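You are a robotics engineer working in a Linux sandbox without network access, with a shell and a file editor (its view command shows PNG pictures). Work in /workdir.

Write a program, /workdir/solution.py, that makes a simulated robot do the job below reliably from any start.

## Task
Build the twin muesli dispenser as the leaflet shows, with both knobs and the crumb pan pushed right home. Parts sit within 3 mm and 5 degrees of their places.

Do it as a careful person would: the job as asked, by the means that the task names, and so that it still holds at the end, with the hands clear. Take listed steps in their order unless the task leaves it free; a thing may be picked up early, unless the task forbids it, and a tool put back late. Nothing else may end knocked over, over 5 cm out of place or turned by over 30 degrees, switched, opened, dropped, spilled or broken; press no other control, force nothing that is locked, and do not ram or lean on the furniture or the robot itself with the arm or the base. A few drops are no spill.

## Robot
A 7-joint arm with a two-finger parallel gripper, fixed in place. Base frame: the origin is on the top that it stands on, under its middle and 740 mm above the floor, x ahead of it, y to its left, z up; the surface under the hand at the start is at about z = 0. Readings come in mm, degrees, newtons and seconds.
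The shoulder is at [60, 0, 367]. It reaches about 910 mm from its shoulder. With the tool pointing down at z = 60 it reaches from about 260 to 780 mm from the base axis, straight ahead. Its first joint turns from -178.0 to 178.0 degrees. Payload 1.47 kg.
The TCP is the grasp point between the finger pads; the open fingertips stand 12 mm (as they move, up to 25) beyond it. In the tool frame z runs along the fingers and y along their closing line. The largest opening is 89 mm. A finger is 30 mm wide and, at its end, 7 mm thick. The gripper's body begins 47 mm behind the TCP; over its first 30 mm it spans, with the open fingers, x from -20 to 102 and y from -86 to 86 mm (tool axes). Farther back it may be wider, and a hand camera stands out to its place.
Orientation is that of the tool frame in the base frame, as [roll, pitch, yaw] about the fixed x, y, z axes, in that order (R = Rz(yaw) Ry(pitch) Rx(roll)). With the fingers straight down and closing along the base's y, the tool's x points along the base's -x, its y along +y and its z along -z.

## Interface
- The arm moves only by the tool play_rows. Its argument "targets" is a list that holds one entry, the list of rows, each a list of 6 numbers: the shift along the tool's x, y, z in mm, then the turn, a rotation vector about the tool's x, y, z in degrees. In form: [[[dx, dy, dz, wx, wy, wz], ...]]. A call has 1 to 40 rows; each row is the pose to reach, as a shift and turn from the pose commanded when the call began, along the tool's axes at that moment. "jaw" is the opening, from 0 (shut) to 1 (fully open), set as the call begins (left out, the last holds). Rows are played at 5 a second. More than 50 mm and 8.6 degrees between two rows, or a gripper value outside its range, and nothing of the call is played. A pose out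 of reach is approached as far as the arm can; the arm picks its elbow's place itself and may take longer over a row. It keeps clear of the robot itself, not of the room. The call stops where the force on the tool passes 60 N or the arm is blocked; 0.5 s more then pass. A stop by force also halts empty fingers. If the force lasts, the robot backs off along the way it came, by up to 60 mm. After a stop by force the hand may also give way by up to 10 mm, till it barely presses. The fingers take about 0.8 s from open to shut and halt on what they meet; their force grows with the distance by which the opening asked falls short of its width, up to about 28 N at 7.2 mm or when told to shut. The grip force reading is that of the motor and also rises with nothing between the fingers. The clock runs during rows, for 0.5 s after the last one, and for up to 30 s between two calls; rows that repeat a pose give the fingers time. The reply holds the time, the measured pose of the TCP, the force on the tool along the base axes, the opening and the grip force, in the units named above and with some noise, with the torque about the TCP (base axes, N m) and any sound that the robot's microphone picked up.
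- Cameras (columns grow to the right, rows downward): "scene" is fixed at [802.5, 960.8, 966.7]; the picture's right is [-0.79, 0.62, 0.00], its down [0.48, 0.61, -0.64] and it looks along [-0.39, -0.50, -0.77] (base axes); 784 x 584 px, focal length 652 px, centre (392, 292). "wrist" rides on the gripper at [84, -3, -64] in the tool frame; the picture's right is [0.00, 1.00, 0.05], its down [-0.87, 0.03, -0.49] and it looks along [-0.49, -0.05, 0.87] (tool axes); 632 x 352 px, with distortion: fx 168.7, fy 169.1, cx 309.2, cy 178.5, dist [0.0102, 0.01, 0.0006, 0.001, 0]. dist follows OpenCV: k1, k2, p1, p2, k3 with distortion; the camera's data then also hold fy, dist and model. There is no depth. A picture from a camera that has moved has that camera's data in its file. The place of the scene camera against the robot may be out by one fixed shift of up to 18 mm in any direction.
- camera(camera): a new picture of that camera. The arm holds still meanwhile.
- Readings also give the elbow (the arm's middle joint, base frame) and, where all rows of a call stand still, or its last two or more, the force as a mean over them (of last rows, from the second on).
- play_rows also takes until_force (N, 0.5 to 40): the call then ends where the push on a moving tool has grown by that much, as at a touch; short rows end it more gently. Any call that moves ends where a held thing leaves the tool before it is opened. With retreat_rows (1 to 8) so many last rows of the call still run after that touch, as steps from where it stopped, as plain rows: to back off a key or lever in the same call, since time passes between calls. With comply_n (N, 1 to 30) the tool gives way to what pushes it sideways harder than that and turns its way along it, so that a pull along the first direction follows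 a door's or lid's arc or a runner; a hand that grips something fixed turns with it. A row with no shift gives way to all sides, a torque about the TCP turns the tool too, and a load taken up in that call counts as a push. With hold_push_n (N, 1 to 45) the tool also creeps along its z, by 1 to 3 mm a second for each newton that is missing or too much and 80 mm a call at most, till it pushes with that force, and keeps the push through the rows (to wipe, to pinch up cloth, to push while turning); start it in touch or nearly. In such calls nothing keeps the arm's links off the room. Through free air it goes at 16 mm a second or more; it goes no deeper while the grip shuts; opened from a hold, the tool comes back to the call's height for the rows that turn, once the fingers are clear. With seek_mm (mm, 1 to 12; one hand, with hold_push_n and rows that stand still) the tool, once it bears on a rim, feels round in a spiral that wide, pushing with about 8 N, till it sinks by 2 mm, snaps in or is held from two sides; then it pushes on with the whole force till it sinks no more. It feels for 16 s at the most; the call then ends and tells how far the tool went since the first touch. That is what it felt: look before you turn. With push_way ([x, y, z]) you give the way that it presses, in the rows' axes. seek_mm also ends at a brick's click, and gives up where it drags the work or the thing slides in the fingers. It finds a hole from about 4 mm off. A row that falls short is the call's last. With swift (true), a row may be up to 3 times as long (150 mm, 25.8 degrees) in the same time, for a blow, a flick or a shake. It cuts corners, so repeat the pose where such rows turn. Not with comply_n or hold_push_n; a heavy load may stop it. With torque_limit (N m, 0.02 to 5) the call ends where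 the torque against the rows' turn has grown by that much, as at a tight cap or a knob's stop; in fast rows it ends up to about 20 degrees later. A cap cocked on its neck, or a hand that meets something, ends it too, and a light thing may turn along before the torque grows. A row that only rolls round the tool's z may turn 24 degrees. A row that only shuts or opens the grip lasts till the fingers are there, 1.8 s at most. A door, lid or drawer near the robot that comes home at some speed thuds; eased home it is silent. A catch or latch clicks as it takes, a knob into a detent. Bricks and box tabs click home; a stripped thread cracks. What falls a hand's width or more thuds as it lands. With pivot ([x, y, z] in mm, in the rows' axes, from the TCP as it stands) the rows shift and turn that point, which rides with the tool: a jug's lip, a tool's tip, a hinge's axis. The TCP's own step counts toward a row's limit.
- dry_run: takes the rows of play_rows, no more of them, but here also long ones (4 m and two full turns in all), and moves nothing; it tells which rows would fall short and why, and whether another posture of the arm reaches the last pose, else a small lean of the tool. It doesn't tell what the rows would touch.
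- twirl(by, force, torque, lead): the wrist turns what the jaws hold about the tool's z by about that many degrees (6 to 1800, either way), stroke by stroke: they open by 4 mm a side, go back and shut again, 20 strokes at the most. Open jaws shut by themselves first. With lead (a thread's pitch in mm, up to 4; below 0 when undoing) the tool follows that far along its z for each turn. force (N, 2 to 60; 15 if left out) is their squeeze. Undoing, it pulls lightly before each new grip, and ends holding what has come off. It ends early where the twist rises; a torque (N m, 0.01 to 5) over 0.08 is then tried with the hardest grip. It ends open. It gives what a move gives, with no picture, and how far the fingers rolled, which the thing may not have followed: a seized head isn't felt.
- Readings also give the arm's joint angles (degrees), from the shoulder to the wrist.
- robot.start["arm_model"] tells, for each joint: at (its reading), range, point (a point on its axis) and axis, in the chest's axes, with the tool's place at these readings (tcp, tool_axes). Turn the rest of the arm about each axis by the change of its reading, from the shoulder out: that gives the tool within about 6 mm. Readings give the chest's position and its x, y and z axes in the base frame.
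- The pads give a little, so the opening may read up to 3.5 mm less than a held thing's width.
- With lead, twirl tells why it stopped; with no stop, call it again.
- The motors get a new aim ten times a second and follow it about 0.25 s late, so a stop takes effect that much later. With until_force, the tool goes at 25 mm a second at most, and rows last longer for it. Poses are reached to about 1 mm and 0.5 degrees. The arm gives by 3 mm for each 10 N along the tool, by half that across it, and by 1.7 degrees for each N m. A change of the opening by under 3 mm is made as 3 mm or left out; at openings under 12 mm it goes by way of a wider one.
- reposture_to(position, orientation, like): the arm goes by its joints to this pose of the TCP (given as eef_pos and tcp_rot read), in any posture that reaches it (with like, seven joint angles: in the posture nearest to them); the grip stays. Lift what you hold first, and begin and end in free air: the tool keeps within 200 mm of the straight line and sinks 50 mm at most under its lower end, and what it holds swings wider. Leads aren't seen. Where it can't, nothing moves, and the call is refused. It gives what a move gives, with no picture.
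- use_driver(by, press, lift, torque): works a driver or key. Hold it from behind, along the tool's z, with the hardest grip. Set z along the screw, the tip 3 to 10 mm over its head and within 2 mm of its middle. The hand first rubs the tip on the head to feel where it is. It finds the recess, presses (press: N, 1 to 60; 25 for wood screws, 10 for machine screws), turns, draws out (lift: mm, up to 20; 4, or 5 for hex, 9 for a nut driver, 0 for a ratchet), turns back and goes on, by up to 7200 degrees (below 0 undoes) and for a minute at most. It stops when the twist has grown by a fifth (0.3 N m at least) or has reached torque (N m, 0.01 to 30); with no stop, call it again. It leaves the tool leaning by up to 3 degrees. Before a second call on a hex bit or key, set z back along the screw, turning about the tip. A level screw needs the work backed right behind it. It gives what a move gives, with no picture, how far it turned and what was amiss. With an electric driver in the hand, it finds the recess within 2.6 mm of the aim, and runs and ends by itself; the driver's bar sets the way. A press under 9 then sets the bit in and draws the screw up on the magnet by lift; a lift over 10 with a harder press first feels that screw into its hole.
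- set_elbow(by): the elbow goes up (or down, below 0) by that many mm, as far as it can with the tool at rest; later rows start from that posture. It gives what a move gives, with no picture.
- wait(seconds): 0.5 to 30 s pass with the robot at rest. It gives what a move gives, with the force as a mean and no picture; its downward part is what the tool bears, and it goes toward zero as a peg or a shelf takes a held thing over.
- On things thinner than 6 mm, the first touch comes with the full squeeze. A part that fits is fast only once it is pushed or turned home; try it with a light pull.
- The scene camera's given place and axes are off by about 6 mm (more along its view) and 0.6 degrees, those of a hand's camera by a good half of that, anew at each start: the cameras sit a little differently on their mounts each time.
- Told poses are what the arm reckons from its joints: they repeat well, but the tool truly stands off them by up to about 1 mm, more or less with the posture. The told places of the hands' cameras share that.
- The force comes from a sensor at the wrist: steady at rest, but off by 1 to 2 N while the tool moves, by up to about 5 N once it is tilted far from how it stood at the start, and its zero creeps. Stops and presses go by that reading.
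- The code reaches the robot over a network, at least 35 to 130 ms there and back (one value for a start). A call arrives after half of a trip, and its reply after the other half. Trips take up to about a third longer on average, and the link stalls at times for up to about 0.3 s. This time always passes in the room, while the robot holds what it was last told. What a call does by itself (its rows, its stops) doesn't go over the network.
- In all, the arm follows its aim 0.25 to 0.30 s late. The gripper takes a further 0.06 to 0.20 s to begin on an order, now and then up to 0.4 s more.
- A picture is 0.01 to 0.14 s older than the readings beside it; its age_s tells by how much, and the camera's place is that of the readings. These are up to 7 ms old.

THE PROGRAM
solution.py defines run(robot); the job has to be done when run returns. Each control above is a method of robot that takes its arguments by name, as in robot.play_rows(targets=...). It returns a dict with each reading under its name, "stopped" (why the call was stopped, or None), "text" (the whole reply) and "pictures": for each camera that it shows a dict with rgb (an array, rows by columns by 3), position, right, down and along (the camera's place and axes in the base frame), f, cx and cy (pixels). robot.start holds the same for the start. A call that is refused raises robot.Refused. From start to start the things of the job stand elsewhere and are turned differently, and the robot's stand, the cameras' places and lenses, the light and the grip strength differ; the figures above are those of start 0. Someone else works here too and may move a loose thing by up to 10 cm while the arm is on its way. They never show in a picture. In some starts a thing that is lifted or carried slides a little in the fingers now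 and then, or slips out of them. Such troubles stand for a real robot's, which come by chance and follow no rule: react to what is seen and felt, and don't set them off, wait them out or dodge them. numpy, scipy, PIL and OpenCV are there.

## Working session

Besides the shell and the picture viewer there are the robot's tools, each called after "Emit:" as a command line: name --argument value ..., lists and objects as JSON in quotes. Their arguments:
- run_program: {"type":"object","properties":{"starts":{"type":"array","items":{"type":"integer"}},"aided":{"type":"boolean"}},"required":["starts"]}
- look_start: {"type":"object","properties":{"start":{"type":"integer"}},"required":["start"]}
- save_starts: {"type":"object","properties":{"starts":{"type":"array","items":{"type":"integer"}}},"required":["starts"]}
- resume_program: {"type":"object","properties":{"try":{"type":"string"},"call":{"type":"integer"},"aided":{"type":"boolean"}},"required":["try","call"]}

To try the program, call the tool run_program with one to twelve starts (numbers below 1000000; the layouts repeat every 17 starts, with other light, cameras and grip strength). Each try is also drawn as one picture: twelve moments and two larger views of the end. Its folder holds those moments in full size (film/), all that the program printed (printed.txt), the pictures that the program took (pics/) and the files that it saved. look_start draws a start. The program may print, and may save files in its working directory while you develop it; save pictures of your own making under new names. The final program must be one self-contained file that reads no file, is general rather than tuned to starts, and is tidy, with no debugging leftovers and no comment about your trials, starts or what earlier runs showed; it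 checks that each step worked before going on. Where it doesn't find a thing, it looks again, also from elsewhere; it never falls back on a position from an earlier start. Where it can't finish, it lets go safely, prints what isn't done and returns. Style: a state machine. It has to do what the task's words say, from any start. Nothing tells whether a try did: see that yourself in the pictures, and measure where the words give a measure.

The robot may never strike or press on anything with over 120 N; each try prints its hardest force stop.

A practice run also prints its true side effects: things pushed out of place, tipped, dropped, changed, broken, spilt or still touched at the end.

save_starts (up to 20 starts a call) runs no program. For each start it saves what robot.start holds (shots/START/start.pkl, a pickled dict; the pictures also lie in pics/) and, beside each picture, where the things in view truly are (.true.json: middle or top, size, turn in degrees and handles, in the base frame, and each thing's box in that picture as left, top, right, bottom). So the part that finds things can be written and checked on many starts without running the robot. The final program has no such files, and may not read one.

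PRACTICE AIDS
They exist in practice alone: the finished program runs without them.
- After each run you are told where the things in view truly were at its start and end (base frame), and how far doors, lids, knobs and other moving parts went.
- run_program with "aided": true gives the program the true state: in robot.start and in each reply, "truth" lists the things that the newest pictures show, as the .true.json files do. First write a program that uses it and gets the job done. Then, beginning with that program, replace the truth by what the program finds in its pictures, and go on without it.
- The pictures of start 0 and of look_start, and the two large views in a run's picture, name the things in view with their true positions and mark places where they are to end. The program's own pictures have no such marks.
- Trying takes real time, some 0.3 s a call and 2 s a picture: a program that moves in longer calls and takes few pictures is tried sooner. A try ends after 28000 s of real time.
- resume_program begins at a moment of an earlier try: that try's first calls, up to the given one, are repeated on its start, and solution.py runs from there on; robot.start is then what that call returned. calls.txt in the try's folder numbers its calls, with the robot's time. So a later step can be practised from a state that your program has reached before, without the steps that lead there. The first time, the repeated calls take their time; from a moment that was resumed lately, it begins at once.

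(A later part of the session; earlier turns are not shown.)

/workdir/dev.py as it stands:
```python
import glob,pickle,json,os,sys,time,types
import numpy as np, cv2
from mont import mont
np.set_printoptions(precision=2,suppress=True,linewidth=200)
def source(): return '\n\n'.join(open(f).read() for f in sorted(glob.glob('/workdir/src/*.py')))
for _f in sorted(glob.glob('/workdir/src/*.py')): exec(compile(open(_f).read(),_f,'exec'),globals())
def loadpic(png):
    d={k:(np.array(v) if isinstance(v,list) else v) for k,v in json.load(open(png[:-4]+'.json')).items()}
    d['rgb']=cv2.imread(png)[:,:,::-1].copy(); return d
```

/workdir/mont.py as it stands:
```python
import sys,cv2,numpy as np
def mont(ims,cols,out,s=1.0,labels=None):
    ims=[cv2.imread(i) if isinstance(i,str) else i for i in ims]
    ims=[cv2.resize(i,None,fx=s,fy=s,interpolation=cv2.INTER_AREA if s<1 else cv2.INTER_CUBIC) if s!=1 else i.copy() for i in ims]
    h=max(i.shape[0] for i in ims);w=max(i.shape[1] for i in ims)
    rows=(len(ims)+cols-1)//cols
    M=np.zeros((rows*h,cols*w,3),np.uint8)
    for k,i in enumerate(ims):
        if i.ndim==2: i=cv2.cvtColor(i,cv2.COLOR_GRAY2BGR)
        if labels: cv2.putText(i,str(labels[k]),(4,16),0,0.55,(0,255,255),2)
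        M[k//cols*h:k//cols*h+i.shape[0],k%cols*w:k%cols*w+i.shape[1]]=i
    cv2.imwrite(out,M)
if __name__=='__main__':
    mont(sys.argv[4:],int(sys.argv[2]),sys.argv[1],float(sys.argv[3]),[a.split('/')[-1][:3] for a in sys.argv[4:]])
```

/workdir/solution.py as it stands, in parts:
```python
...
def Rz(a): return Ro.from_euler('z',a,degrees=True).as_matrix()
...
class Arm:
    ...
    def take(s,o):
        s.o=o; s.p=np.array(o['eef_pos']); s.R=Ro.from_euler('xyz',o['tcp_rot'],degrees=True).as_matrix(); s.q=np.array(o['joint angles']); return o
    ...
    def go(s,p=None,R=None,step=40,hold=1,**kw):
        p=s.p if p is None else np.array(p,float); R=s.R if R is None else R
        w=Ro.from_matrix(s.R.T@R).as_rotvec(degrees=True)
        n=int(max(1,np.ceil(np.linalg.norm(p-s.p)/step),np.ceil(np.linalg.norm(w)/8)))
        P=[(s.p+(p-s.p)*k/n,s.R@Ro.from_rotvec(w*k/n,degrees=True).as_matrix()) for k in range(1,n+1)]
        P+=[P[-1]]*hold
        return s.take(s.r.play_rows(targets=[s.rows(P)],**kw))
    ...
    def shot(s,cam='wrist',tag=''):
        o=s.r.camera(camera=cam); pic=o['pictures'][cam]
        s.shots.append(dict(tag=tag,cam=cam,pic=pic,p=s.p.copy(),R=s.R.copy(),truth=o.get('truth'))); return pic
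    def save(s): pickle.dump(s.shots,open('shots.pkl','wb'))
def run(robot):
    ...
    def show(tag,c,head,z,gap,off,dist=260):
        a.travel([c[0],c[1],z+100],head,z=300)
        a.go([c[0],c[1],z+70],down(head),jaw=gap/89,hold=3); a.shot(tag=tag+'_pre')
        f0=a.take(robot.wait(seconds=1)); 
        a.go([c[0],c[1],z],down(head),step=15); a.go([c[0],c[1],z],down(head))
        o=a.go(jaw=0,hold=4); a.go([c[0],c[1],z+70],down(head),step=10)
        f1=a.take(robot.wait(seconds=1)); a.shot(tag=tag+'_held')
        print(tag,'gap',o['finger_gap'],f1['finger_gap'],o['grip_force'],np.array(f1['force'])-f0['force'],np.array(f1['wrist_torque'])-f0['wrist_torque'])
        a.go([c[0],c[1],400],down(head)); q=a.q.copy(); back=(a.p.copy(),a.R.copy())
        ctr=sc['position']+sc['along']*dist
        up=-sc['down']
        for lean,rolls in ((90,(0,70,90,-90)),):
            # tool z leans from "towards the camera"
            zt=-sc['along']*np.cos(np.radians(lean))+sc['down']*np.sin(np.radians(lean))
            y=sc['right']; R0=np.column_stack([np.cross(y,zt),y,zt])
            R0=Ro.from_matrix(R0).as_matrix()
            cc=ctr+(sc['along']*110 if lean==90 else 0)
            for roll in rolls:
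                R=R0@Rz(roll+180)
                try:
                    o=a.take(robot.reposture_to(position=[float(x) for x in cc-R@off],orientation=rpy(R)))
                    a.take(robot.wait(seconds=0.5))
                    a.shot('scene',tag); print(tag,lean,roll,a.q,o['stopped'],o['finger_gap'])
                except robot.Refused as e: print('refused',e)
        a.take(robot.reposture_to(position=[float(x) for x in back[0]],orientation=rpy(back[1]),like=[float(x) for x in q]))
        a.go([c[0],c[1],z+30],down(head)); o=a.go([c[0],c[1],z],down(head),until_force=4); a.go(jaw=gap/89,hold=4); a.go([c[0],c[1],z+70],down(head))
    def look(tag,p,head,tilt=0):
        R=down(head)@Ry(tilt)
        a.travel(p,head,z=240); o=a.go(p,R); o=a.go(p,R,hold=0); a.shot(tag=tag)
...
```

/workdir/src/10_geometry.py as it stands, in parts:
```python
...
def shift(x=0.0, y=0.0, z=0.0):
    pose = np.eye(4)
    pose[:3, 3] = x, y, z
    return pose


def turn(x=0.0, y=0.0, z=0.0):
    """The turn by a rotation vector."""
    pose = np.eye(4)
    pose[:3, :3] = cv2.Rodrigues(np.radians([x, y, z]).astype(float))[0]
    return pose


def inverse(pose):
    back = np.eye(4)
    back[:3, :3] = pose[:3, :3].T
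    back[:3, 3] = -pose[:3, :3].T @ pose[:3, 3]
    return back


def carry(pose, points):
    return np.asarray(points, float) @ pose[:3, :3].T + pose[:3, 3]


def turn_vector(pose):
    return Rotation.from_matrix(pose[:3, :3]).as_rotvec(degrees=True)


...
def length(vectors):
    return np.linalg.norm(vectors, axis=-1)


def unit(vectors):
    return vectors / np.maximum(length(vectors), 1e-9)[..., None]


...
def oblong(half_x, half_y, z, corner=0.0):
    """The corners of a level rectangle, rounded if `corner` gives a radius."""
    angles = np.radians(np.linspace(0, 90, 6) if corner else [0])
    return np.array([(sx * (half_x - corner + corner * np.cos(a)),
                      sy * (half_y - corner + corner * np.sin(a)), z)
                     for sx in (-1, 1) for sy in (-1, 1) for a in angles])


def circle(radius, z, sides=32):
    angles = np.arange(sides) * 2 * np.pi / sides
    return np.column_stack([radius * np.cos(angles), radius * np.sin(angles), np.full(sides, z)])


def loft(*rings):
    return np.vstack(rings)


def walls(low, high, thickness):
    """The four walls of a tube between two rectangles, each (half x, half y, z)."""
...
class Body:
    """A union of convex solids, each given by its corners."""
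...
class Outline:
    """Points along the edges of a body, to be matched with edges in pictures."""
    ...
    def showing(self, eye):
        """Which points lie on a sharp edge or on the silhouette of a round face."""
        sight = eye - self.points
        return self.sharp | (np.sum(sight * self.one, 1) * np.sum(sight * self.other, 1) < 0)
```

```bash
cd /workdir && cat > src/30_vision.py <<'E'
# --------------------------------------------------------------------------
# Pictures and edge fitting
# --------------------------------------------------------------------------

def sample(image, pixels):
    """Bilinear values of an image at an array of pixels of any shape."""
    flat = pixels.reshape(-1, 2).astype(np.float32)
    padded = np.vstack([flat, np.zeros((-len(flat) % 1024 or 1024, 2), np.float32)])
    values = cv2.remap(image, padded.reshape(-1, 1024, 2), None, cv2.INTER_LINEAR,
                       borderMode=cv2.BORDER_REPLICATE)
    return values.reshape(len(padded), -1)[:len(flat)].reshape(pixels.shape[:-1] + image.shape[2:])


class View:
    """One picture.  `mounts` holds the corrections to the cameras' told places."""

    def __init__(self, picture, camera, mounts, robot_parts=()):
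        self.camera, self.mounts, self.robot_parts = camera, mounts, list(robot_parts)
        self.told = np.eye(4)
        axes = np.column_stack([picture["right"], picture["down"], picture["along"]])
        self.told[:3, :3] = Rotation.from_matrix(axes).as_matrix()
        self.told[:3, 3] = picture["position"]
        self.focal = np.array([picture["f"], picture.get("fy", picture["f"])], float)
        self.centre = np.array([picture["cx"], picture["cy"]], float)
        self.dist = np.array(picture.get("dist", np.zeros(5)), float)
        self.rgb = np.ascontiguousarray(picture["rgb"], np.uint8)
        self.tone = cv2.GaussianBlur(np.sqrt((self.rgb + np.float32(10)) * 255), (0, 0), 0.6)
        self.extent = np.array(self.rgb.shape[1::-1])

    @property
    def pose(self):
        return self.told @ self.mounts[self.camera]

    @property
    def eye(self):
        return self.pose[:3, 3]

    def project(self, points):
        """The points' pixels, and which of them lie in the picture."""
        local = carry(inverse(self.pose), points)
        depth = np.maximum(local[..., 2], 1.0)
        x, y = np.clip(local[..., 0] / depth, -3, 3), np.clip(local[..., 1] / depth, -3, 3)
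        k1, k2, p1, p2, k3 = self.dist
        r2 = x * x + y * y
        radial = 1 + r2 * (k1 + r2 * (k2 + r2 * k3))
        pixels = np.stack([x * radial + 2 * p1 * x * y + p2 * (r2 + 2 * x * x),
                           y * radial + p1 * (r2 + 2 * y * y) + 2 * p2 * x * y], -1)
        pixels = pixels * self.focal + self.centre
        inside = ((pixels > 3) & (pixels < self.extent - 4)).all(-1)
        return pixels, inside & (local[..., 2] > 15) & (r2 < 2.3)

    def edge_points(self, thing, others=(), coarse=False):
        """Indices, pixels and pixel normals of the thing's edge points that are in sight."""
        outline = thing.shape.coarse if coarse else thing.shape.outline
        index = np.flatnonzero(outline.showing(thing.local(self.eye)))
        points = thing.world(outline.points[index])
        pixels, seen = self.project(points)
        for blocker in [thing, *self.robot_parts, *(o for o in others if o is not thing)]:
            if seen.any():
                seen[seen] = ~blocker.hides(points[seen], self.eye)
        along = self.project(thing.world(outline.points[index] + outline.ways[index]))[0] - pixels
        seen &= length(along) * length(points - self.eye) > 0.3 * self.focal[0]
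        return index[seen], pixels[seen], unit(along[seen]) @ [[0, 1], [-1, 0]]

    def nearest_edges(self, pixels, normals, reach):
        """Per pixel: how far along its normal the likeliest edge is, and how clear (0 to 1)."""
        across = np.arange(-np.ceil(reach) - 1.5, np.ceil(reach) + 1.6, 0.5)
        tangents = normals @ [[0, 1], [-1, 0]]
        grid = (pixels[:, None, None] + across[:, None, None] * normals[:, None, None]
                + np.arange(-3, 3.1, 1.5)[:, None] * tangents[:, None, None])
        profile = sample(self.tone, grid).mean(2)
        slope = length(profile[:, 2:] - profile[:, :-2])
        before, here, after = slope[:, :-2], slope[:, 1:-1], slope[:, 2:]
        offsets = across[2:-2] + 0.25 * (after - before) / np.maximum(2 * here - before - after, 1e-3)
        floor = np.maximum(3.0, 0.3 * cv2.dilate(slope, np.ones((1, 13), np.uint8))[:, 1:-1])
        clear = np.where((here >= before) & (here > after), here**2 / (here**2 + floor**2), 0)
        best = np.argmax(clear * np.exp(-(offsets / reach) ** 2), 1)
        rows = np.arange(len(pixels))
        return np.clip(offsets[rows, best], -2 * reach, 2 * reach), clear[rows, best]


def fit_edges(pairs, others, apply, spreads, reaches):
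    """Draws the edges of (thing, view) pairs onto those in the pictures.

    `apply(values)` sets the unknowns, `spreads` says how far each may be off,
    and `reaches` lists the search width in pixels for each round.
    """
    spreads = np.array(spreads, float)
    values = np.zeros(len(spreads))
    for reach in reaches:
        apply(values)
        matches, errors, weights = [], [], []
        for thing, view in pairs:
            index, pixels, normals = view.edge_points(thing, others)
            if len(index):
                offsets, clear = view.nearest_edges(pixels, normals, reach)
                matches.append((thing, view, index, pixels, normals))
                errors.append(offsets)
                weights.append(clear**2)
        if not matches:
            break
        errors, weights, columns = np.concatenate(errors), np.concatenate(weights), []
        for nudge in np.diag(spreads * 1e-3):
            apply(values + nudge)
            columns.append(np.concatenate([
                np.sum((view.project(thing.world(thing.shape.outline.points[index]))[0] - pixels)
                       * normals, 1) for thing, view, index, pixels, normals in matches]) * 1e3)
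        slopes, step = np.column_stack(columns), np.zeros(len(spreads))
        for _ in range(4):
            robust = weights / (1 + ((errors - slopes @ step) / (0.4 * reach)) ** 2) ** 2
            step = np.linalg.solve(slopes.T * robust @ slopes + np.eye(len(step)),
                                   slopes.T * robust @ errors - values / spreads)
        values = values + step * spreads
    apply(values)
    return values
E
cat > src/20_parts.py <<'E'
class Shape:
    def __init__(self, solids, spacing=3.0, clear=False):
        self.body, self.clear = Body(solids), clear
        self.outline = Outline(self.body, spacing) if spacing else None


class Thing:
    def __init__(self, name, shape, pose, size=1.0):
        self.name, self.shape, self.pose, self.size = name, shape, pose, size

    def world(self, points):
        return carry(self.pose, np.asarray(points, float) * self.size)

    def local(self, points):
        return carry(inverse(self.pose), points) / self.size

    def hides(self, points, eye):
        if self.shape.clear:
            return np.zeros(len(points), bool)
        return self.shape.body.hides(self.local(points), self.local(eye))
E
cat >> dev.py <<'E'
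def draw(view,things,others=(),s=2,crop=None,pad=25,col=(0,255,255)):
    im=cv2.resize(view.rgb[:,:,::-1],None,fx=s,fy=s,interpolation=cv2.INTER_CUBIC); al=[]
    for t in things:
        _,px,n=view.edge_points(t,others); al.append(px)
        for p in ((px+.5)*s-.5).round().astype(int): im[p[1]:p[1]+1+(s>2.5),p[0]:p[0]+1+(s>2.5)]=col
    al=np.vstack(al) if al else []
    if crop and len(al):
        lo=np.maximum(al.min(0)-pad,0); hi=al.max(0)+pad
        im=im[int(lo[1]*s):int(hi[1]*s),int(lo[0]*s):int(hi[0]*s)]
    return im
def drawfit(view,things,others=(),size=420,pad=12):
    al=np.vstack([view.edge_points(t,others)[1] for t in things])
    if not len(al): return np.zeros((10,10,3),np.uint8)
    return draw(view,things,others,min(6,size/(np.ptp(al,axis=0).max()+2*pad)),True,pad)
E
cat > shapefit.py <<'E'
from dev import *
def tip(gap): return np.sqrt(55**2-(gap/2-8.95)**2)-30.04
def fingers(gap):
    t=tip(gap); g=gap/2; S=[box(-29,29,-53,53,-155,-46)]
    for s in (-1,1):
        S+=[box(-16,16,s*(g-.5),s*(g+7),t-42,t+1),box(-9,9,s*g,s*(g+14),t-42,t-7),loft(box(-16,16,s*(g-1),s*(g+18),t-60,t-40),box(-16,16,s*(g+30),s*(g+44),t-80,t-58))]
    return S
def mkview(s,mounts,gap=None):
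    parts=[]
    if gap is not None:
        T=np.eye(4);T[:3,:3]=s['R'];T[:3,3]=s['p']; parts=[Thing('hand',Shape(fingers(gap),0),T)]
    return View(s['pic'],s['cam'],mounts,parts)
def six(v): return shift(*v[:3])@turn(*v[3:6])
def shapefit(build,P,free,groups,size,mounts=None,reaches=(6,4,3,2,2,1.5,1.5,1.2),clear=False,spacing=2.,ps=[5,5,5,3,3,3],sp=2.,intr=False):
    """groups: list of [pose, views]"""
    P=dict(P); things=[Thing('t',None,g[0],size) for g in groups]; allv=[v for g in groups for v in g[1]]
    for r in reaches:
        sh=Shape(build(**P),spacing,clear); rows=sh.outline.rows
        for t in things: t.shape=sh
        p0=[t.pose for t in things]; m0=mounts['wrist'] if mounts else None; P0=dict(P); f0=allv[0].focal.copy(); c0=allv[0].centre.copy(); d0=allv[0].dist.copy()
        def apply(v):
            for k,x in zip(free,v): P[k]=P0[k]+x
            c=np.vstack(build(**P)); a,b=c[rows[:,0].astype(int)],c[rows[:,1].astype(int)]; sh.outline.points=a+(b-a)*rows[:,2:3]
            v=v[len(free):]
            for t,p in zip(things,p0): t.pose=p@six(v); v=v[6:]
            if mounts: mounts['wrist']=m0@six(v); v=v[6:]
            if intr:
                for w in allv: w.focal=f0+v[0]; w.centre=c0+v[1:3]; w.dist=d0+[v[3],0,0,0,0]
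        fit_edges([(t,v) for t,g in zip(things,groups) for v in g[1]],(),apply,[sp]*len(free)+list(ps)*len(things)+([3,3,3,.5,.5,.5] if mounts else [])+([2,2,2,.01] if intr else []),[r])
    e=[]
    for t,g in zip(things,groups):
        for v in g[1]:
            i,px,n=v.edge_points(t)
            if len(i): o,c=v.nearest_edges(px,n,1.5); e.append(round(float(np.median(abs(o[c>.6]))),2))
    print({k:round(float(P[k]),2) for k in free},e)
    return P,things
def show(things,groups,out,cols=3,size=560):
    mont([drawfit(v,[t],size=size) for t,g in zip(things,groups) for v in g[1]],cols,out)
E
cat > f_stand.py <<'E'
from shapefit import *
S=pickle.load(open('runs/006_start14/shots.pkl','rb'))
mounts=dict(wrist=np.eye(4),scene=np.eye(4))
V=[mkview(s,mounts,88.8) for s in S[:13]]
def stand(bz,bf,bb,wf,wb,top,und,sf,hx,hy,hw,hd,tx,ty,tw,td,sw,sd,tz,ri,ro,rz,rb,L,LB):
    o=[box(-LB,LB,bf,bb,0,bz),box(-L,L,wf,wb,bz,und),box(-L,L,sf,hy-hd,und,top),box(-L,L,hy+hd,wb,und,top),box(-hx+hw,hx-hw,hy-hd,hy+hd,und,top)]
    for s in (-1,1):
        o+=[box(s*(hx+hw),s*L,hy-hd,hy+hd,und,top),box(s*ri,s*ro,bf,rb,bz,rz)]
        for q in (-1,1): o+=[box(s*tx-tw,s*tx+tw,ty+q*sd,ty+q*td,top,tz),box(s*tx+q*sw,s*tx+q*tw,ty-sd,ty+sd,top,tz)]
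    return o
P=dict(bz=5,bf=-85,bb=85,wf=63,wb=75,top=122,und=108,sf=-36,hx=68,hy=8,hw=20,hd=17,tx=130,ty=-25,tw=29.5,td=6,sw=26,sd=3,tz=135,ri=106.5,ro=111.5,rz=13,rb=60,L=160,LB=160)
g=[[shift(306,94,-3)@turn(z=76),V]]
P,th=shapefit(stand,P,[],g,1.036,mounts,reaches=(8,6,4),spacing=4)
g[0][0]=th[0].pose
fr=[k for k in P if k not in('bf',)]
P,th=shapefit(stand,P,fr,g,1.036,mounts,spacing=3,ps=[3,3,1e-3,.3,.3,2])
print(th[0].pose[:3,3],turn_vector(th[0].pose),mounts['wrist'][:3,3],turn_vector(mounts['wrist']))
g[0][0]=th[0].pose; print(V[0].focal,V[0].centre,V[0].dist*100)
P,th=shapefit(stand,P,fr,g,1.036,mounts,spacing=3,ps=[3,3,1e-3,.3,.3,2],intr=True,reaches=(2,1.5,1.2,1.2))
print(th[0].pose[:3,3],turn_vector(th[0].pose),mounts['wrist'][:3,3],turn_vector(mounts['wrist']));print(V[0].focal,V[0].centre,V[0].dist*100)
pickle.dump((mounts,V[0].focal,V[0].centre,V[0].dist),open('m14.pkl','wb'))
mont([draw(V[i],th,s=1.5) for i in (2,4,8,12)],2,'v/m0.png')
E
time python3 f_stand.py
```

```text
{} [0.66, 0.87, 0.66, 0.65, 0.76, 1.01, 0.63, 0.79, 0.79, 0.84, 0.63, 0.61, 0.66]
{'bz': 6.69, 'bb': 83.81, 'wf': 60.05, 'wb': 70.4, 'top': 122.88, 'und': 109.51, 'sf': -35.9, 'hx': 68.14, 'hy': 8.93, 'hw': 20.0, 'hd': 17.08, 'tx': 128.33, 'ty': -25.09, 'tw': 28.78, 'td': 5.46, 'sw': 25.63, 'sd': 2.69, 'tz': 134.82, 'ri': 106.78, 'ro': 112.72, 'rz': 14.64, 'rb': 58.0, 'L': 159.71, 'LB': 159.53} [0.27, 0.29, 0.24, 0.35, 0.6, 0.49, 0.39, 0.39, 0.35, 0.37, 0.31, 0.32, 0.56]
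[305.92  94.04  -2.74] [-0.16 -0.02 76.14] [1.86 3.29 1.29] [0.15 0.01 0.13]
[220.3 220.9] [305.2 166.5] [-1.43 -0.63  0.04 -0.07  0.  ]
{'bz': 6.73, 'bb': 83.98, 'wf': 60.02, 'wb': 70.49, 'top': 122.83, 'und': 109.44, 'sf': -35.8, 'hx': 68.15, 'hy': 9.01, 'hw': 20.0, 'hd': 17.06, 'tx': 128.33, 'ty': -24.98, 'tw': 28.82, 'td': 5.46, 'sw': 25.62, 'sd': 2.69, 'tz': 134.71, 'ri': 106.83, 'ro': 112.8, 'rz': 14.9, 'rb': 58.11, 'L': 159.68, 'LB': 159.82} [0.24, 0.31, 0.25, 0.33, 0.64, 0.63, 0.39, 0.41, 0.34, 0.36, 0.31, 0.32, 0.56]
[305.97  94.03  -2.74] [-0.14 -0.01 76.13] [1.81 3.16 2.06] [ 0.26 -0.01  0.13]
[219.5 220.1] [305.04 165.95] [-1.46 -0.63  0.04 -0.07  0.  ]
real	0m3.382s
user	0m5.184s
sys	0m0.290s
```

View /workdir/v/m0.png

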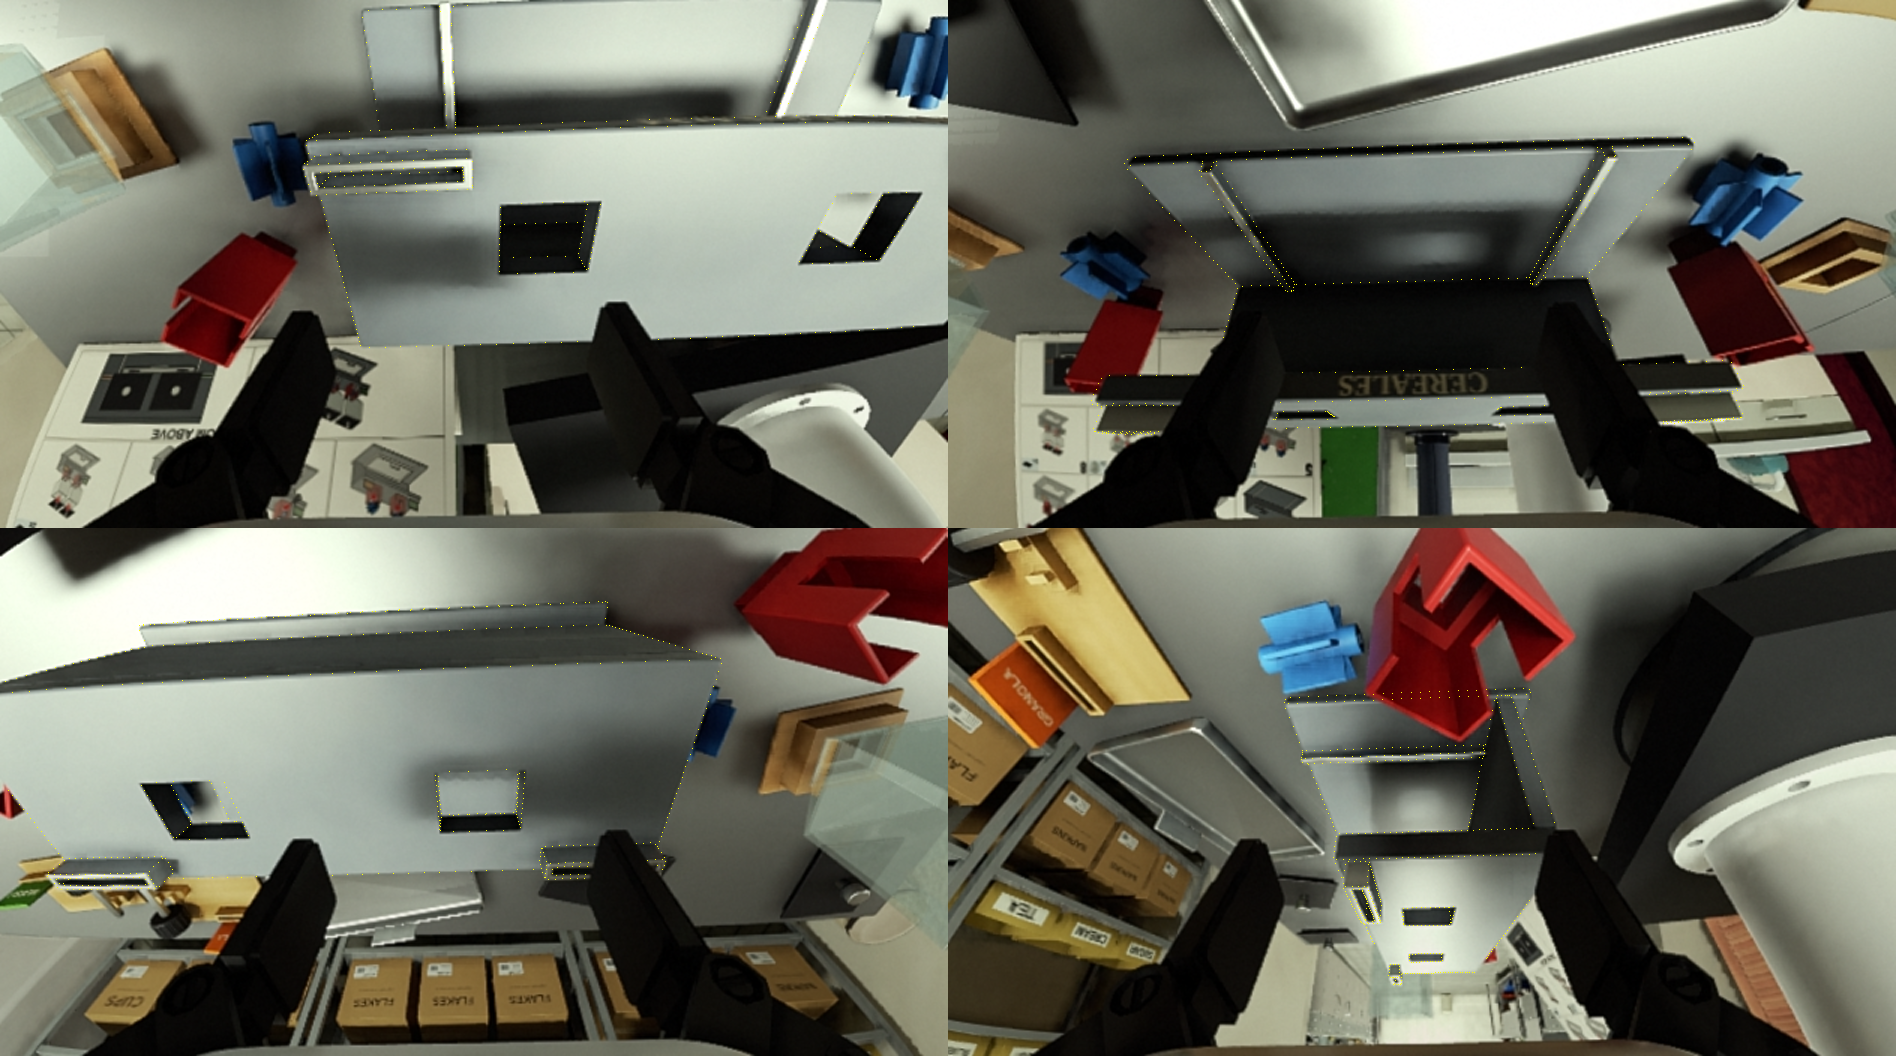

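```bash
cd /workdir && cat > f_parts.py <<'E'
from shapefit import *
mounts=pickle.load(open('m14.pkl','rb'))[0]
sc=loadpic('runs/004_start14/pics/000_scene.png'); SZ=1.036
def tool(head,p): return shift(*p)@turn(z=head)@turn(x=180)
def shown(lean,roll,off,dist):
    zt=-sc['along']*np.cos(np.radians(lean))+sc['down']*np.sin(np.radians(lean)); y=sc['right']
    T=np.eye(4); T[:3,:3]=Rotation.from_matrix(np.column_stack([np.cross(y,zt),y,zt])).as_matrix(); T=T@turn(z=roll+180)
    T[:3,3]=sc['position']+sc['along']*(dist+(110 if lean==90 else 0))-T[:3,:3]@off; return T
def V(n,c='scene',r='004'): return View(loadpic(f'runs/{r}_start14/pics/{n:03d}_{c}.png'),c,mounts)
def coarse(build,P,groups,clear=False):
    sh=Shape(build(**P),3,clear)
    for g in groups:
        v=g[1][0]
        if v.camera!='scene': continue
        t=Thing('t',sh,g[0],SZ); i,px,n=v.edge_points(t); best=(-1,)
        G=cv2.GaussianBlur(v.tone,(0,0),1.5); gx=cv2.Sobel(G,-1,1,0); gy=cv2.Sobel(G,-1,0,1)
        for dx in range(-50,51,2):
            q=px[None]+np.array([[dx,dy] for dy in range(-50,51,2)])[:,None]
            r=length(sample(gx,q)*n[:,:1]+sample(gy,q)*n[:,1:]); r=(r/(r+15)).mean(1); k=r.argmax()
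            if r[k]>best[0]: best=(r[k],dx,-50+2*k)
        d=(g[0][:3,3]-v.eye)@v.pose[:3,2]/v.focal[0]; print(np.round(best,2),end=' ')
        g[0]=shift(*(v.pose[:3,0]*best[1]+v.pose[:3,1]*best[2])*d)@g[0]
ims=[]
def do(build,P,free,groups,clear=False,nshow=2):
    coarse(build,P,groups,clear)
    _,th=shapefit(build,P,[],groups,SZ,reaches=(6,4,3),clear=clear,ps=[5,5,5,1,1,1])
    for t,g in zip(th,groups): g[0]=t.pose
    P,th=shapefit(build,P,free or list(P),groups,SZ,clear=clear,reaches=(4,3,2,2,1.5,1.5,1.2,1.2),ps=[3,3,3,1,1,3])
    ims.extend([drawfit(v,[t],size=460) for t,g in zip(th,groups) for v in g[1]][:nshow]); return th
def chute(sx,sy,sh,ch,cz,sl,sb,w):
    o=[loft(oblong(sx-ch,sy-ch,0),oblong(sx,sy,cz),oblong(sx,sy,sh)),box(-28,28,-23,23,sh,sh+3)]
    for s in(-1,1):
        o+=[box(s*(28-w),s*28,-23,23,sh,94),box(-28,28,s*(23-w),s*23,sh,sb)]+[box(q*sl,q*28,s*(23-w),s*23,sb,94) for q in(-1,1)]
    return o
O=shift(287,391,-3)@turn(z=-52); H=inverse(tool(38,[287,391,90]))@O
do(chute,dict(sx=19.4,sy=16.4,sh=24,ch=1.5,cz=3,sl=8.5,sb=46,w=3),None,[[shown(90,0,[0,0,45],260)@H,[V(19)]],[shown(90,90,[0,0,45],260)@H,[V(22)]],[O,[V(5,'wrist'),V(35,'wrist'),V(43,'wrist')]]])
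def lid(px,py,ch,cz,z0,z1,r0,r1,z2,z3):
    return [loft(oblong(px-ch,py-ch,0),oblong(px,py,cz),oblong(px,py,z0)),box(-57,57,-44.5,44.5,z0,z1),loft(circle(r0,z1),circle(r0,z2)),loft(circle(r1,z2),circle(r1,z3))]
O=shift(529,257,-3)@turn(z=58); H=inverse(tool(58,[529,257,40]))@O
do(lid,dict(px=51,py=38.5,ch=1,cz=2,z0=7,z1=11,r0=7,r1=11,z2=21,z3=33),None,[[shown(90,0,[0,0,30],260)@H,[V(110)]],[shown(90,90,[0,0,30],260)@H,[V(113)]],[O,[V(97,'wrist'),V(35,'wrist')]]])
def hopper(nx,ny,ch,cz,z0,fx,fy,z1,bx,by,z2,w):
    return [loft(oblong(nx-ch,ny-ch,0),oblong(nx,ny,cz),oblong(nx,ny,z0)),box(-fx,fx,-fy,fy,z0,z1),loft(oblong(bx,by,z1),oblong(55,42.5,z2))]+walls((55,42.5,z2),(55,42.5,149),w)
O=shift(428,473,7)@turn(z=-93); H=inverse(tool(87,[470,461,162]))@O
do(hopper,dict(nx=24.5,ny=19.5,ch=1.5,cz=3,z0=14,fx=28,fy=23,z1=17,bx=25,by=20,z2=49,w=3),None,[[shown(90,0,[0,40,80],330)@H,[V(137)]],[shown(90,90,[0,40,80],330)@H,[V(140)]],[O,[V(125,'wrist')]]],True,3)
def pan(bx,by,z1,c,c0,tw,ty0,ty1,tz):
    return [loft(oblong(bx,by,0,c0),oblong(105,55,z1,c)),box(-tw,tw,ty0,ty1,z1,tz)]
O=shift(479,16,-3)@turn(z=89); H=inverse(tool(89,[534,15,42]))@O
do(pan,dict(bx=104,by=54,z1=16,c=7,c0=6,tw=25,ty0=-55,ty1=-51,tz=36),None,[[shown(90,0,[0,40,30],330)@H,[V(164)]],[shown(90,90,[0,40,30],330)@H,[V(167)]],[O,[V(151,'wrist'),V(66,'wrist')]]],False,3)
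def knob(r,z0,z1,rs,z2,rt,rc,z3):
    return [loft(circle(rc,0),circle(rc,z0)),loft(circle(r,z0),circle(r,z1)),loft(circle(rs,z1,6),circle(rs,z2,6),circle(rt,z3,6))]
O=shift(424,-224,20)@turn(z=80)@turn(x=-90)@shift(z=-37.3); H=inverse(tool(-10,[447.6,-228.2,37]))@O
th=do(knob,dict(r=15.5,z0=1,z1=23,rs=4.6,z2=67,rt=2.5,rc=9,z3=72),['r','z0','z1','rs','z2','rt','rc'],[[shown(90,90,[-20,0,14],230)@H,[V(83)]],[shown(30,20,[-20,0,14],230)@H,[V(86)]],[shown(90,0,[-20,0,14],230)@H,[V(80)]]],False,2)
mont(ims,4,'v/m0.png')
E
time python3 f_parts.py
```

```text
[ 0.92 18.    4.  ] [ 0.88 18.    4.  ] {} [0.34, 0.16, 0.67, 0.32, 0.41]
{'sx': 19.33, 'sy': 16.46, 'sh': 24.19, 'ch': 2.17, 'cz': 2.87, 'sl': 8.8, 'sb': 45.69, 'w': 2.72} [0.18, 0.14, 0.47, 0.46, 0.44]
[ 0.86 16.    4.  ] [ 0.78 36.    2.  ] {} [0.36, 0.46, 0.52, 0.61]
{'px': 51.22, 'py': 38.09, 'ch': 1.85, 'cz': 2.1, 'z0': 7.9, 'z1': 10.81, 'r0': 6.01, 'r1': 10.51, 'z2': 21.72, 'z3': 32.34} [0.17, 0.35, 0.4, 0.16]
[ 0.55 14.    2.  ] [ 0.57 18.    4.  ] {} [0.52, 0.42, 0.71]
{'nx': 24.33, 'ny': 19.37, 'ch': 3.1, 'cz': 3.09, 'z0': 13.55, 'fx': 29.43, 'fy': 19.61, 'z1': 16.5, 'bx': 24.48, 'by': 19.6, 'z2': 47.98, 'w': 3.18} [0.3, 0.29, 0.38]
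[ 0.77 16.    4.  ] [ 0.77 16.    6.  ] {} [0.4, 0.5, 0.4, 0.57]
{'bx': 102.73, 'by': 54.52, 'z1': 15.35, 'c': 7.84, 'c0': 8.27, 'tw': 25.04, 'ty0': -54.24, 'ty1': -50.39, 'tz': 36.01} [0.13, 0.19, 0.31, 0.31]
[ 0.69  6.   -8.  ] [ 0.78 16.    0.  ] [ 0.9 18.   6. ] {} [0.58, 0.57, 0.4]
{'r': 15.44, 'z0': 0.99, 'z1': 23.91, 'rs': 4.62, 'z2': 69.4, 'rt': 3.54, 'rc': 8.85} [0.45, 0.23, 0.1]
real	0m3.680s
user	0m4.539s
sys	0m0.189s
```

View /workdir/v/m0.png

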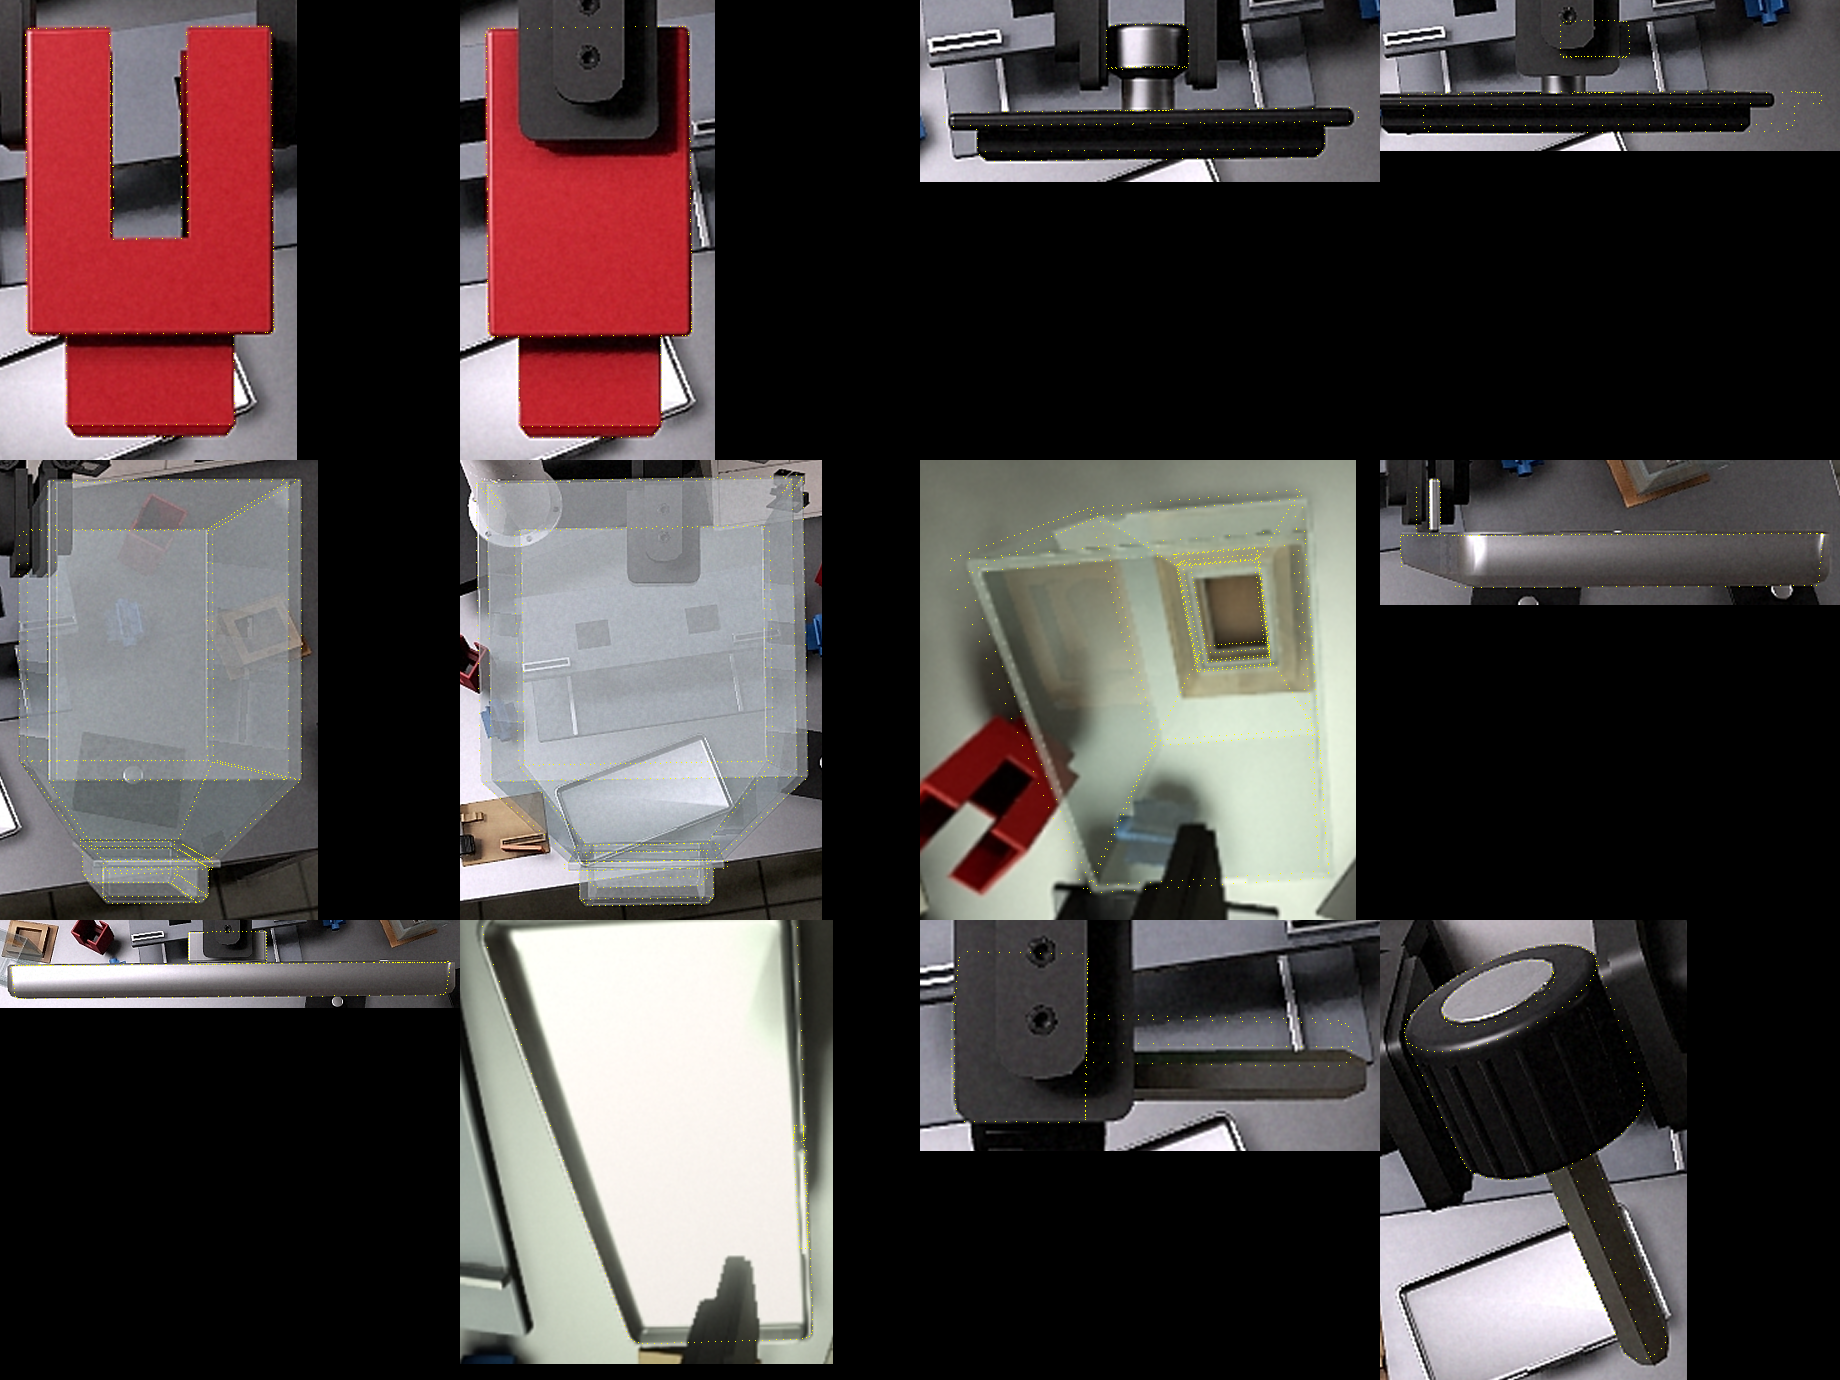

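```bash
cd /workdir && python3 - <<'E'
s=open('solution.py').read()
i=s.index("    def look(")
s=s[:i]+'''    show('wheel',[496,154],37,34,75,[0,0,14],110)
    a.save()
'''
s=s.replace("(0,70,90,-90)","(0,70,90)").replace("        a.take(robot.reposture_to(position=[float(x) for x in back[0]]","        a.go(None,a.R@Rz(-90));a.go(None,a.R@Rz(-90));a.shot('scene',tag);return\n        a.take(robot.reposture_to(position=[float(x) for x in back[0]]")
open('solution.py','w').write(s)
E
```

```text
(no output)
```

Emit:
run_program --starts '[10]' --aided true

```text
start 10: the program ran to its end; ended at 31 s after 18 calls; force stops 0; side effects: mu wheel b is still touched; picture: runs/007_start10/film.png
truly, at the start (base frame, mm): crumb pan middle [448.0, -126.0, 18.0], turned 63.0 degrees; muesli tag middle [621.0, 38.0, 29.0], turned -144.0 degrees; chute middle [138.0, -219.0, 48.0], turned 0.0 degrees; paddle wheel middle [229.0, -226.0, 20.0], turned 67.0 degrees; portion knob middle [547.0, 227.0, 22.0], turned -4.0 degrees; hopper middle [17.0, -271.0, 85.0], turned 72.0 degrees; hopper lid middle [234.0, -406.0, 16.0], turned -7.0 degrees; granola tag middle [614.0, 212.0, 29.0], turned 177.0 degrees; chute middle [350.0, 258.0, 48.0], turned -27.0 degrees; paddle wheel middle [496.0, 154.0, 20.0], turned 37.0 degrees; portion knob middle [537.0, 24.0, 22.0], turned 55.0 degrees; hopper middle [446.0, 409.0, 76.0], turned 163.0 degrees; hopper lid middle [330.0, -283.0, 16.0], turned -119.0 degrees; hopper holder middle [17.0, -271.0, 11.0], turned 72.0 degrees
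truly, at the end (base frame, mm): crumb pan middle [448.0, -126.0, 18.0], turned 63.0 degrees; muesli tag middle [621.0, 38.0, 29.0], turned -144.0 degrees; chute middle [138.0, -219.0, 48.0], turned 0.0 degrees; paddle wheel middle [229.0, -226.0, 20.0], turned 67.0 degrees; portion knob middle [547.0, 227.0, 22.0], turned -4.0 degrees; hopper middle [17.0, -271.0, 85.0], turned 72.0 degrees; hopper lid middle [234.0, -406.0, 16.0], turned -7.0 degrees; granola tag middle [614.0, 212.0, 29.0], turned 177.0 degrees; chute middle [350.0, 258.0, 48.0], turned -27.0 degrees; paddle wheel middle [497.0, 154.0, 386.0], turned -143.0 degrees; portion knob middle [537.0, 24.0, 22.0], turned 55.0 degrees; hopper middle [446.0, 409.0, 76.0], turned 163.0 degrees; hopper lid middle [330.0, -283.0, 16.0], turned -119.0 degrees; parts rest middle [586.0, 222.0, 11.0], turned -4.0 degrees; parts rest middle [577.0, 40.0, 11.0], turned 45.0 degrees; hopper holder middle [460.0, 322.0, 11.0], turned -159.0 degrees
wheel gap 57.5 57.5 27.7 [ 0.   0.  -0.2] [0. 0. 0.]
refused it found no way there; nothing moved
refused it found no way there; nothing moved
refused it found no way there; nothing moved
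```

```bash
cd /workdir && python3 - <<'E'
import pickle,cv2,json,glob,numpy as np
from mont import mont
S=pickle.load(open(sorted(glob.glob('runs/*_start10'))[-1]+'/shots.pkl','rb'))
ims=[(i,s['pic']['rgb'][:,:,::-1]) for i,s in enumerate(S) if s['cam']=='scene']
mont([(255*(m[160:420,260:520]/255)**.6).astype(np.uint8) for i,m in ims],4,'v/m0.png',1.8,[i for i,m in ims])
E
```

```text
(no output)
```

View /workdir/v/m0.png

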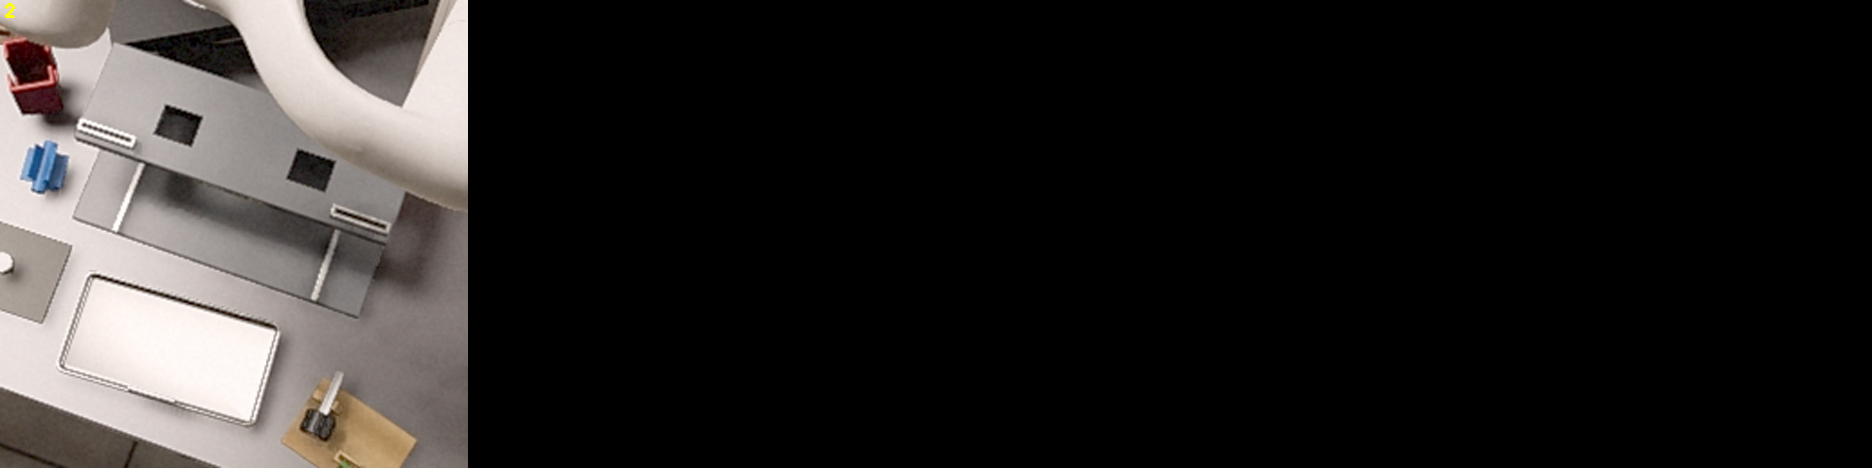

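```bash
cd /workdir && sed -i "s/show('wheel',\[496,154\],37,34,75,\[0,0,14\],110)/show('wheel',[496,154],-53,34,62,[0,0,14],200)/; s/(0,70,90)/(0,10,90)/; s/a.go(None,a.R@Rz(-90));a.go(None,a.R@Rz(-90));a.shot('scene',tag);return/a.go(None,a.R@Rz(-135));a.go(None,a.R@Rz(-135));a.shot('scene',tag);return/" solution.py
```

```text
(no output)
```

Emit:
run_program --starts '[10]' --aided true

```text
start 10: the program ran to its end; ended at 38 s after 24 calls; force stops 0; side effects: mu wheel b is still touched; picture: runs/008_start10/film.png
truly, at the start (base frame, mm): crumb pan middle [448.0, -126.0, 18.0], turned 63.0 degrees; muesli tag middle [621.0, 38.0, 29.0], turned -144.0 degrees; chute middle [138.0, -219.0, 48.0], turned 0.0 degrees; paddle wheel middle [229.0, -226.0, 20.0], turned 67.0 degrees; portion knob middle [547.0, 227.0, 22.0], turned -4.0 degrees; hopper middle [17.0, -271.0, 85.0], turned 72.0 degrees; hopper lid middle [234.0, -406.0, 16.0], turned -7.0 degrees; granola tag middle [614.0, 212.0, 29.0], turned 177.0 degrees; chute middle [350.0, 258.0, 48.0], turned -27.0 degrees; paddle wheel middle [496.0, 154.0, 20.0], turned 37.0 degrees; portion knob middle [537.0, 24.0, 22.0], turned 55.0 degrees; hopper middle [446.0, 409.0, 76.0], turned 163.0 degrees; hopper lid middle [330.0, -283.0, 16.0], turned -119.0 degrees; hopper holder middle [17.0, -271.0, 11.0], turned 72.0 degrees
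truly, at the end (base frame, mm): crumb pan middle [448.0, -126.0, 18.0], turned 63.0 degrees; muesli tag middle [621.0, 38.0, 29.0], turned -144.0 degrees; chute middle [138.0, -219.0, 48.0], turned 0.0 degrees; paddle wheel middle [229.0, -226.0, 20.0], turned 67.0 degrees; portion knob middle [547.0, 227.0, 22.0], turned -4.0 degrees; hopper middle [17.0, -271.0, 85.0], turned 72.0 degrees; hopper lid middle [234.0, -406.0, 16.0], turned -7.0 degrees; granola tag middle [614.0, 212.0, 29.0], turned 177.0 degrees; chute middle [350.0, 258.0, 48.0], turned -27.0 degrees; paddle wheel middle [600.0, -77.0, 901.0], turned -101.0 degrees; portion knob middle [537.0, 24.0, 22.0], turned 55.0 degrees; hopper middle [446.0, 409.0, 76.0], turned 163.0 degrees; hopper lid middle [330.0, -283.0, 16.0], turned -119.0 degrees
wheel gap 46.2 46.2 27.5 [ 0.1  0.  -0.6] [-0.01  0.01 -0.01]
wheel 90 0 [ 1.8 -8.9 -7.1 70.1 -7.6 44.6  5.7] None 46.2
wheel 90 10 [ 0.7 -9.2 -6.  70.9 -8.2 43.7 16.3] None 46.2
wheel 90 90 [-17.9  -9.2   8.9  70.7  -1.   43.9  92.3] None 46.2
```

```bash
cd /workdir && python3 - <<'E'
import pickle,cv2,json,glob,numpy as np
from mont import mont
S=pickle.load(open(sorted(glob.glob('runs/*_start10'))[-1]+'/shots.pkl','rb'))
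ims=[(i,s['pic']['rgb'][:,:,::-1]) for i,s in enumerate(S) if s['cam']=='scene']
mont([(255*(m[200:380,300:480]/255)**.6).astype(np.uint8) for i,m in ims],4,'v/m0.png',2.6,[i for i,m in ims])
E
```

```text
(no output)
```

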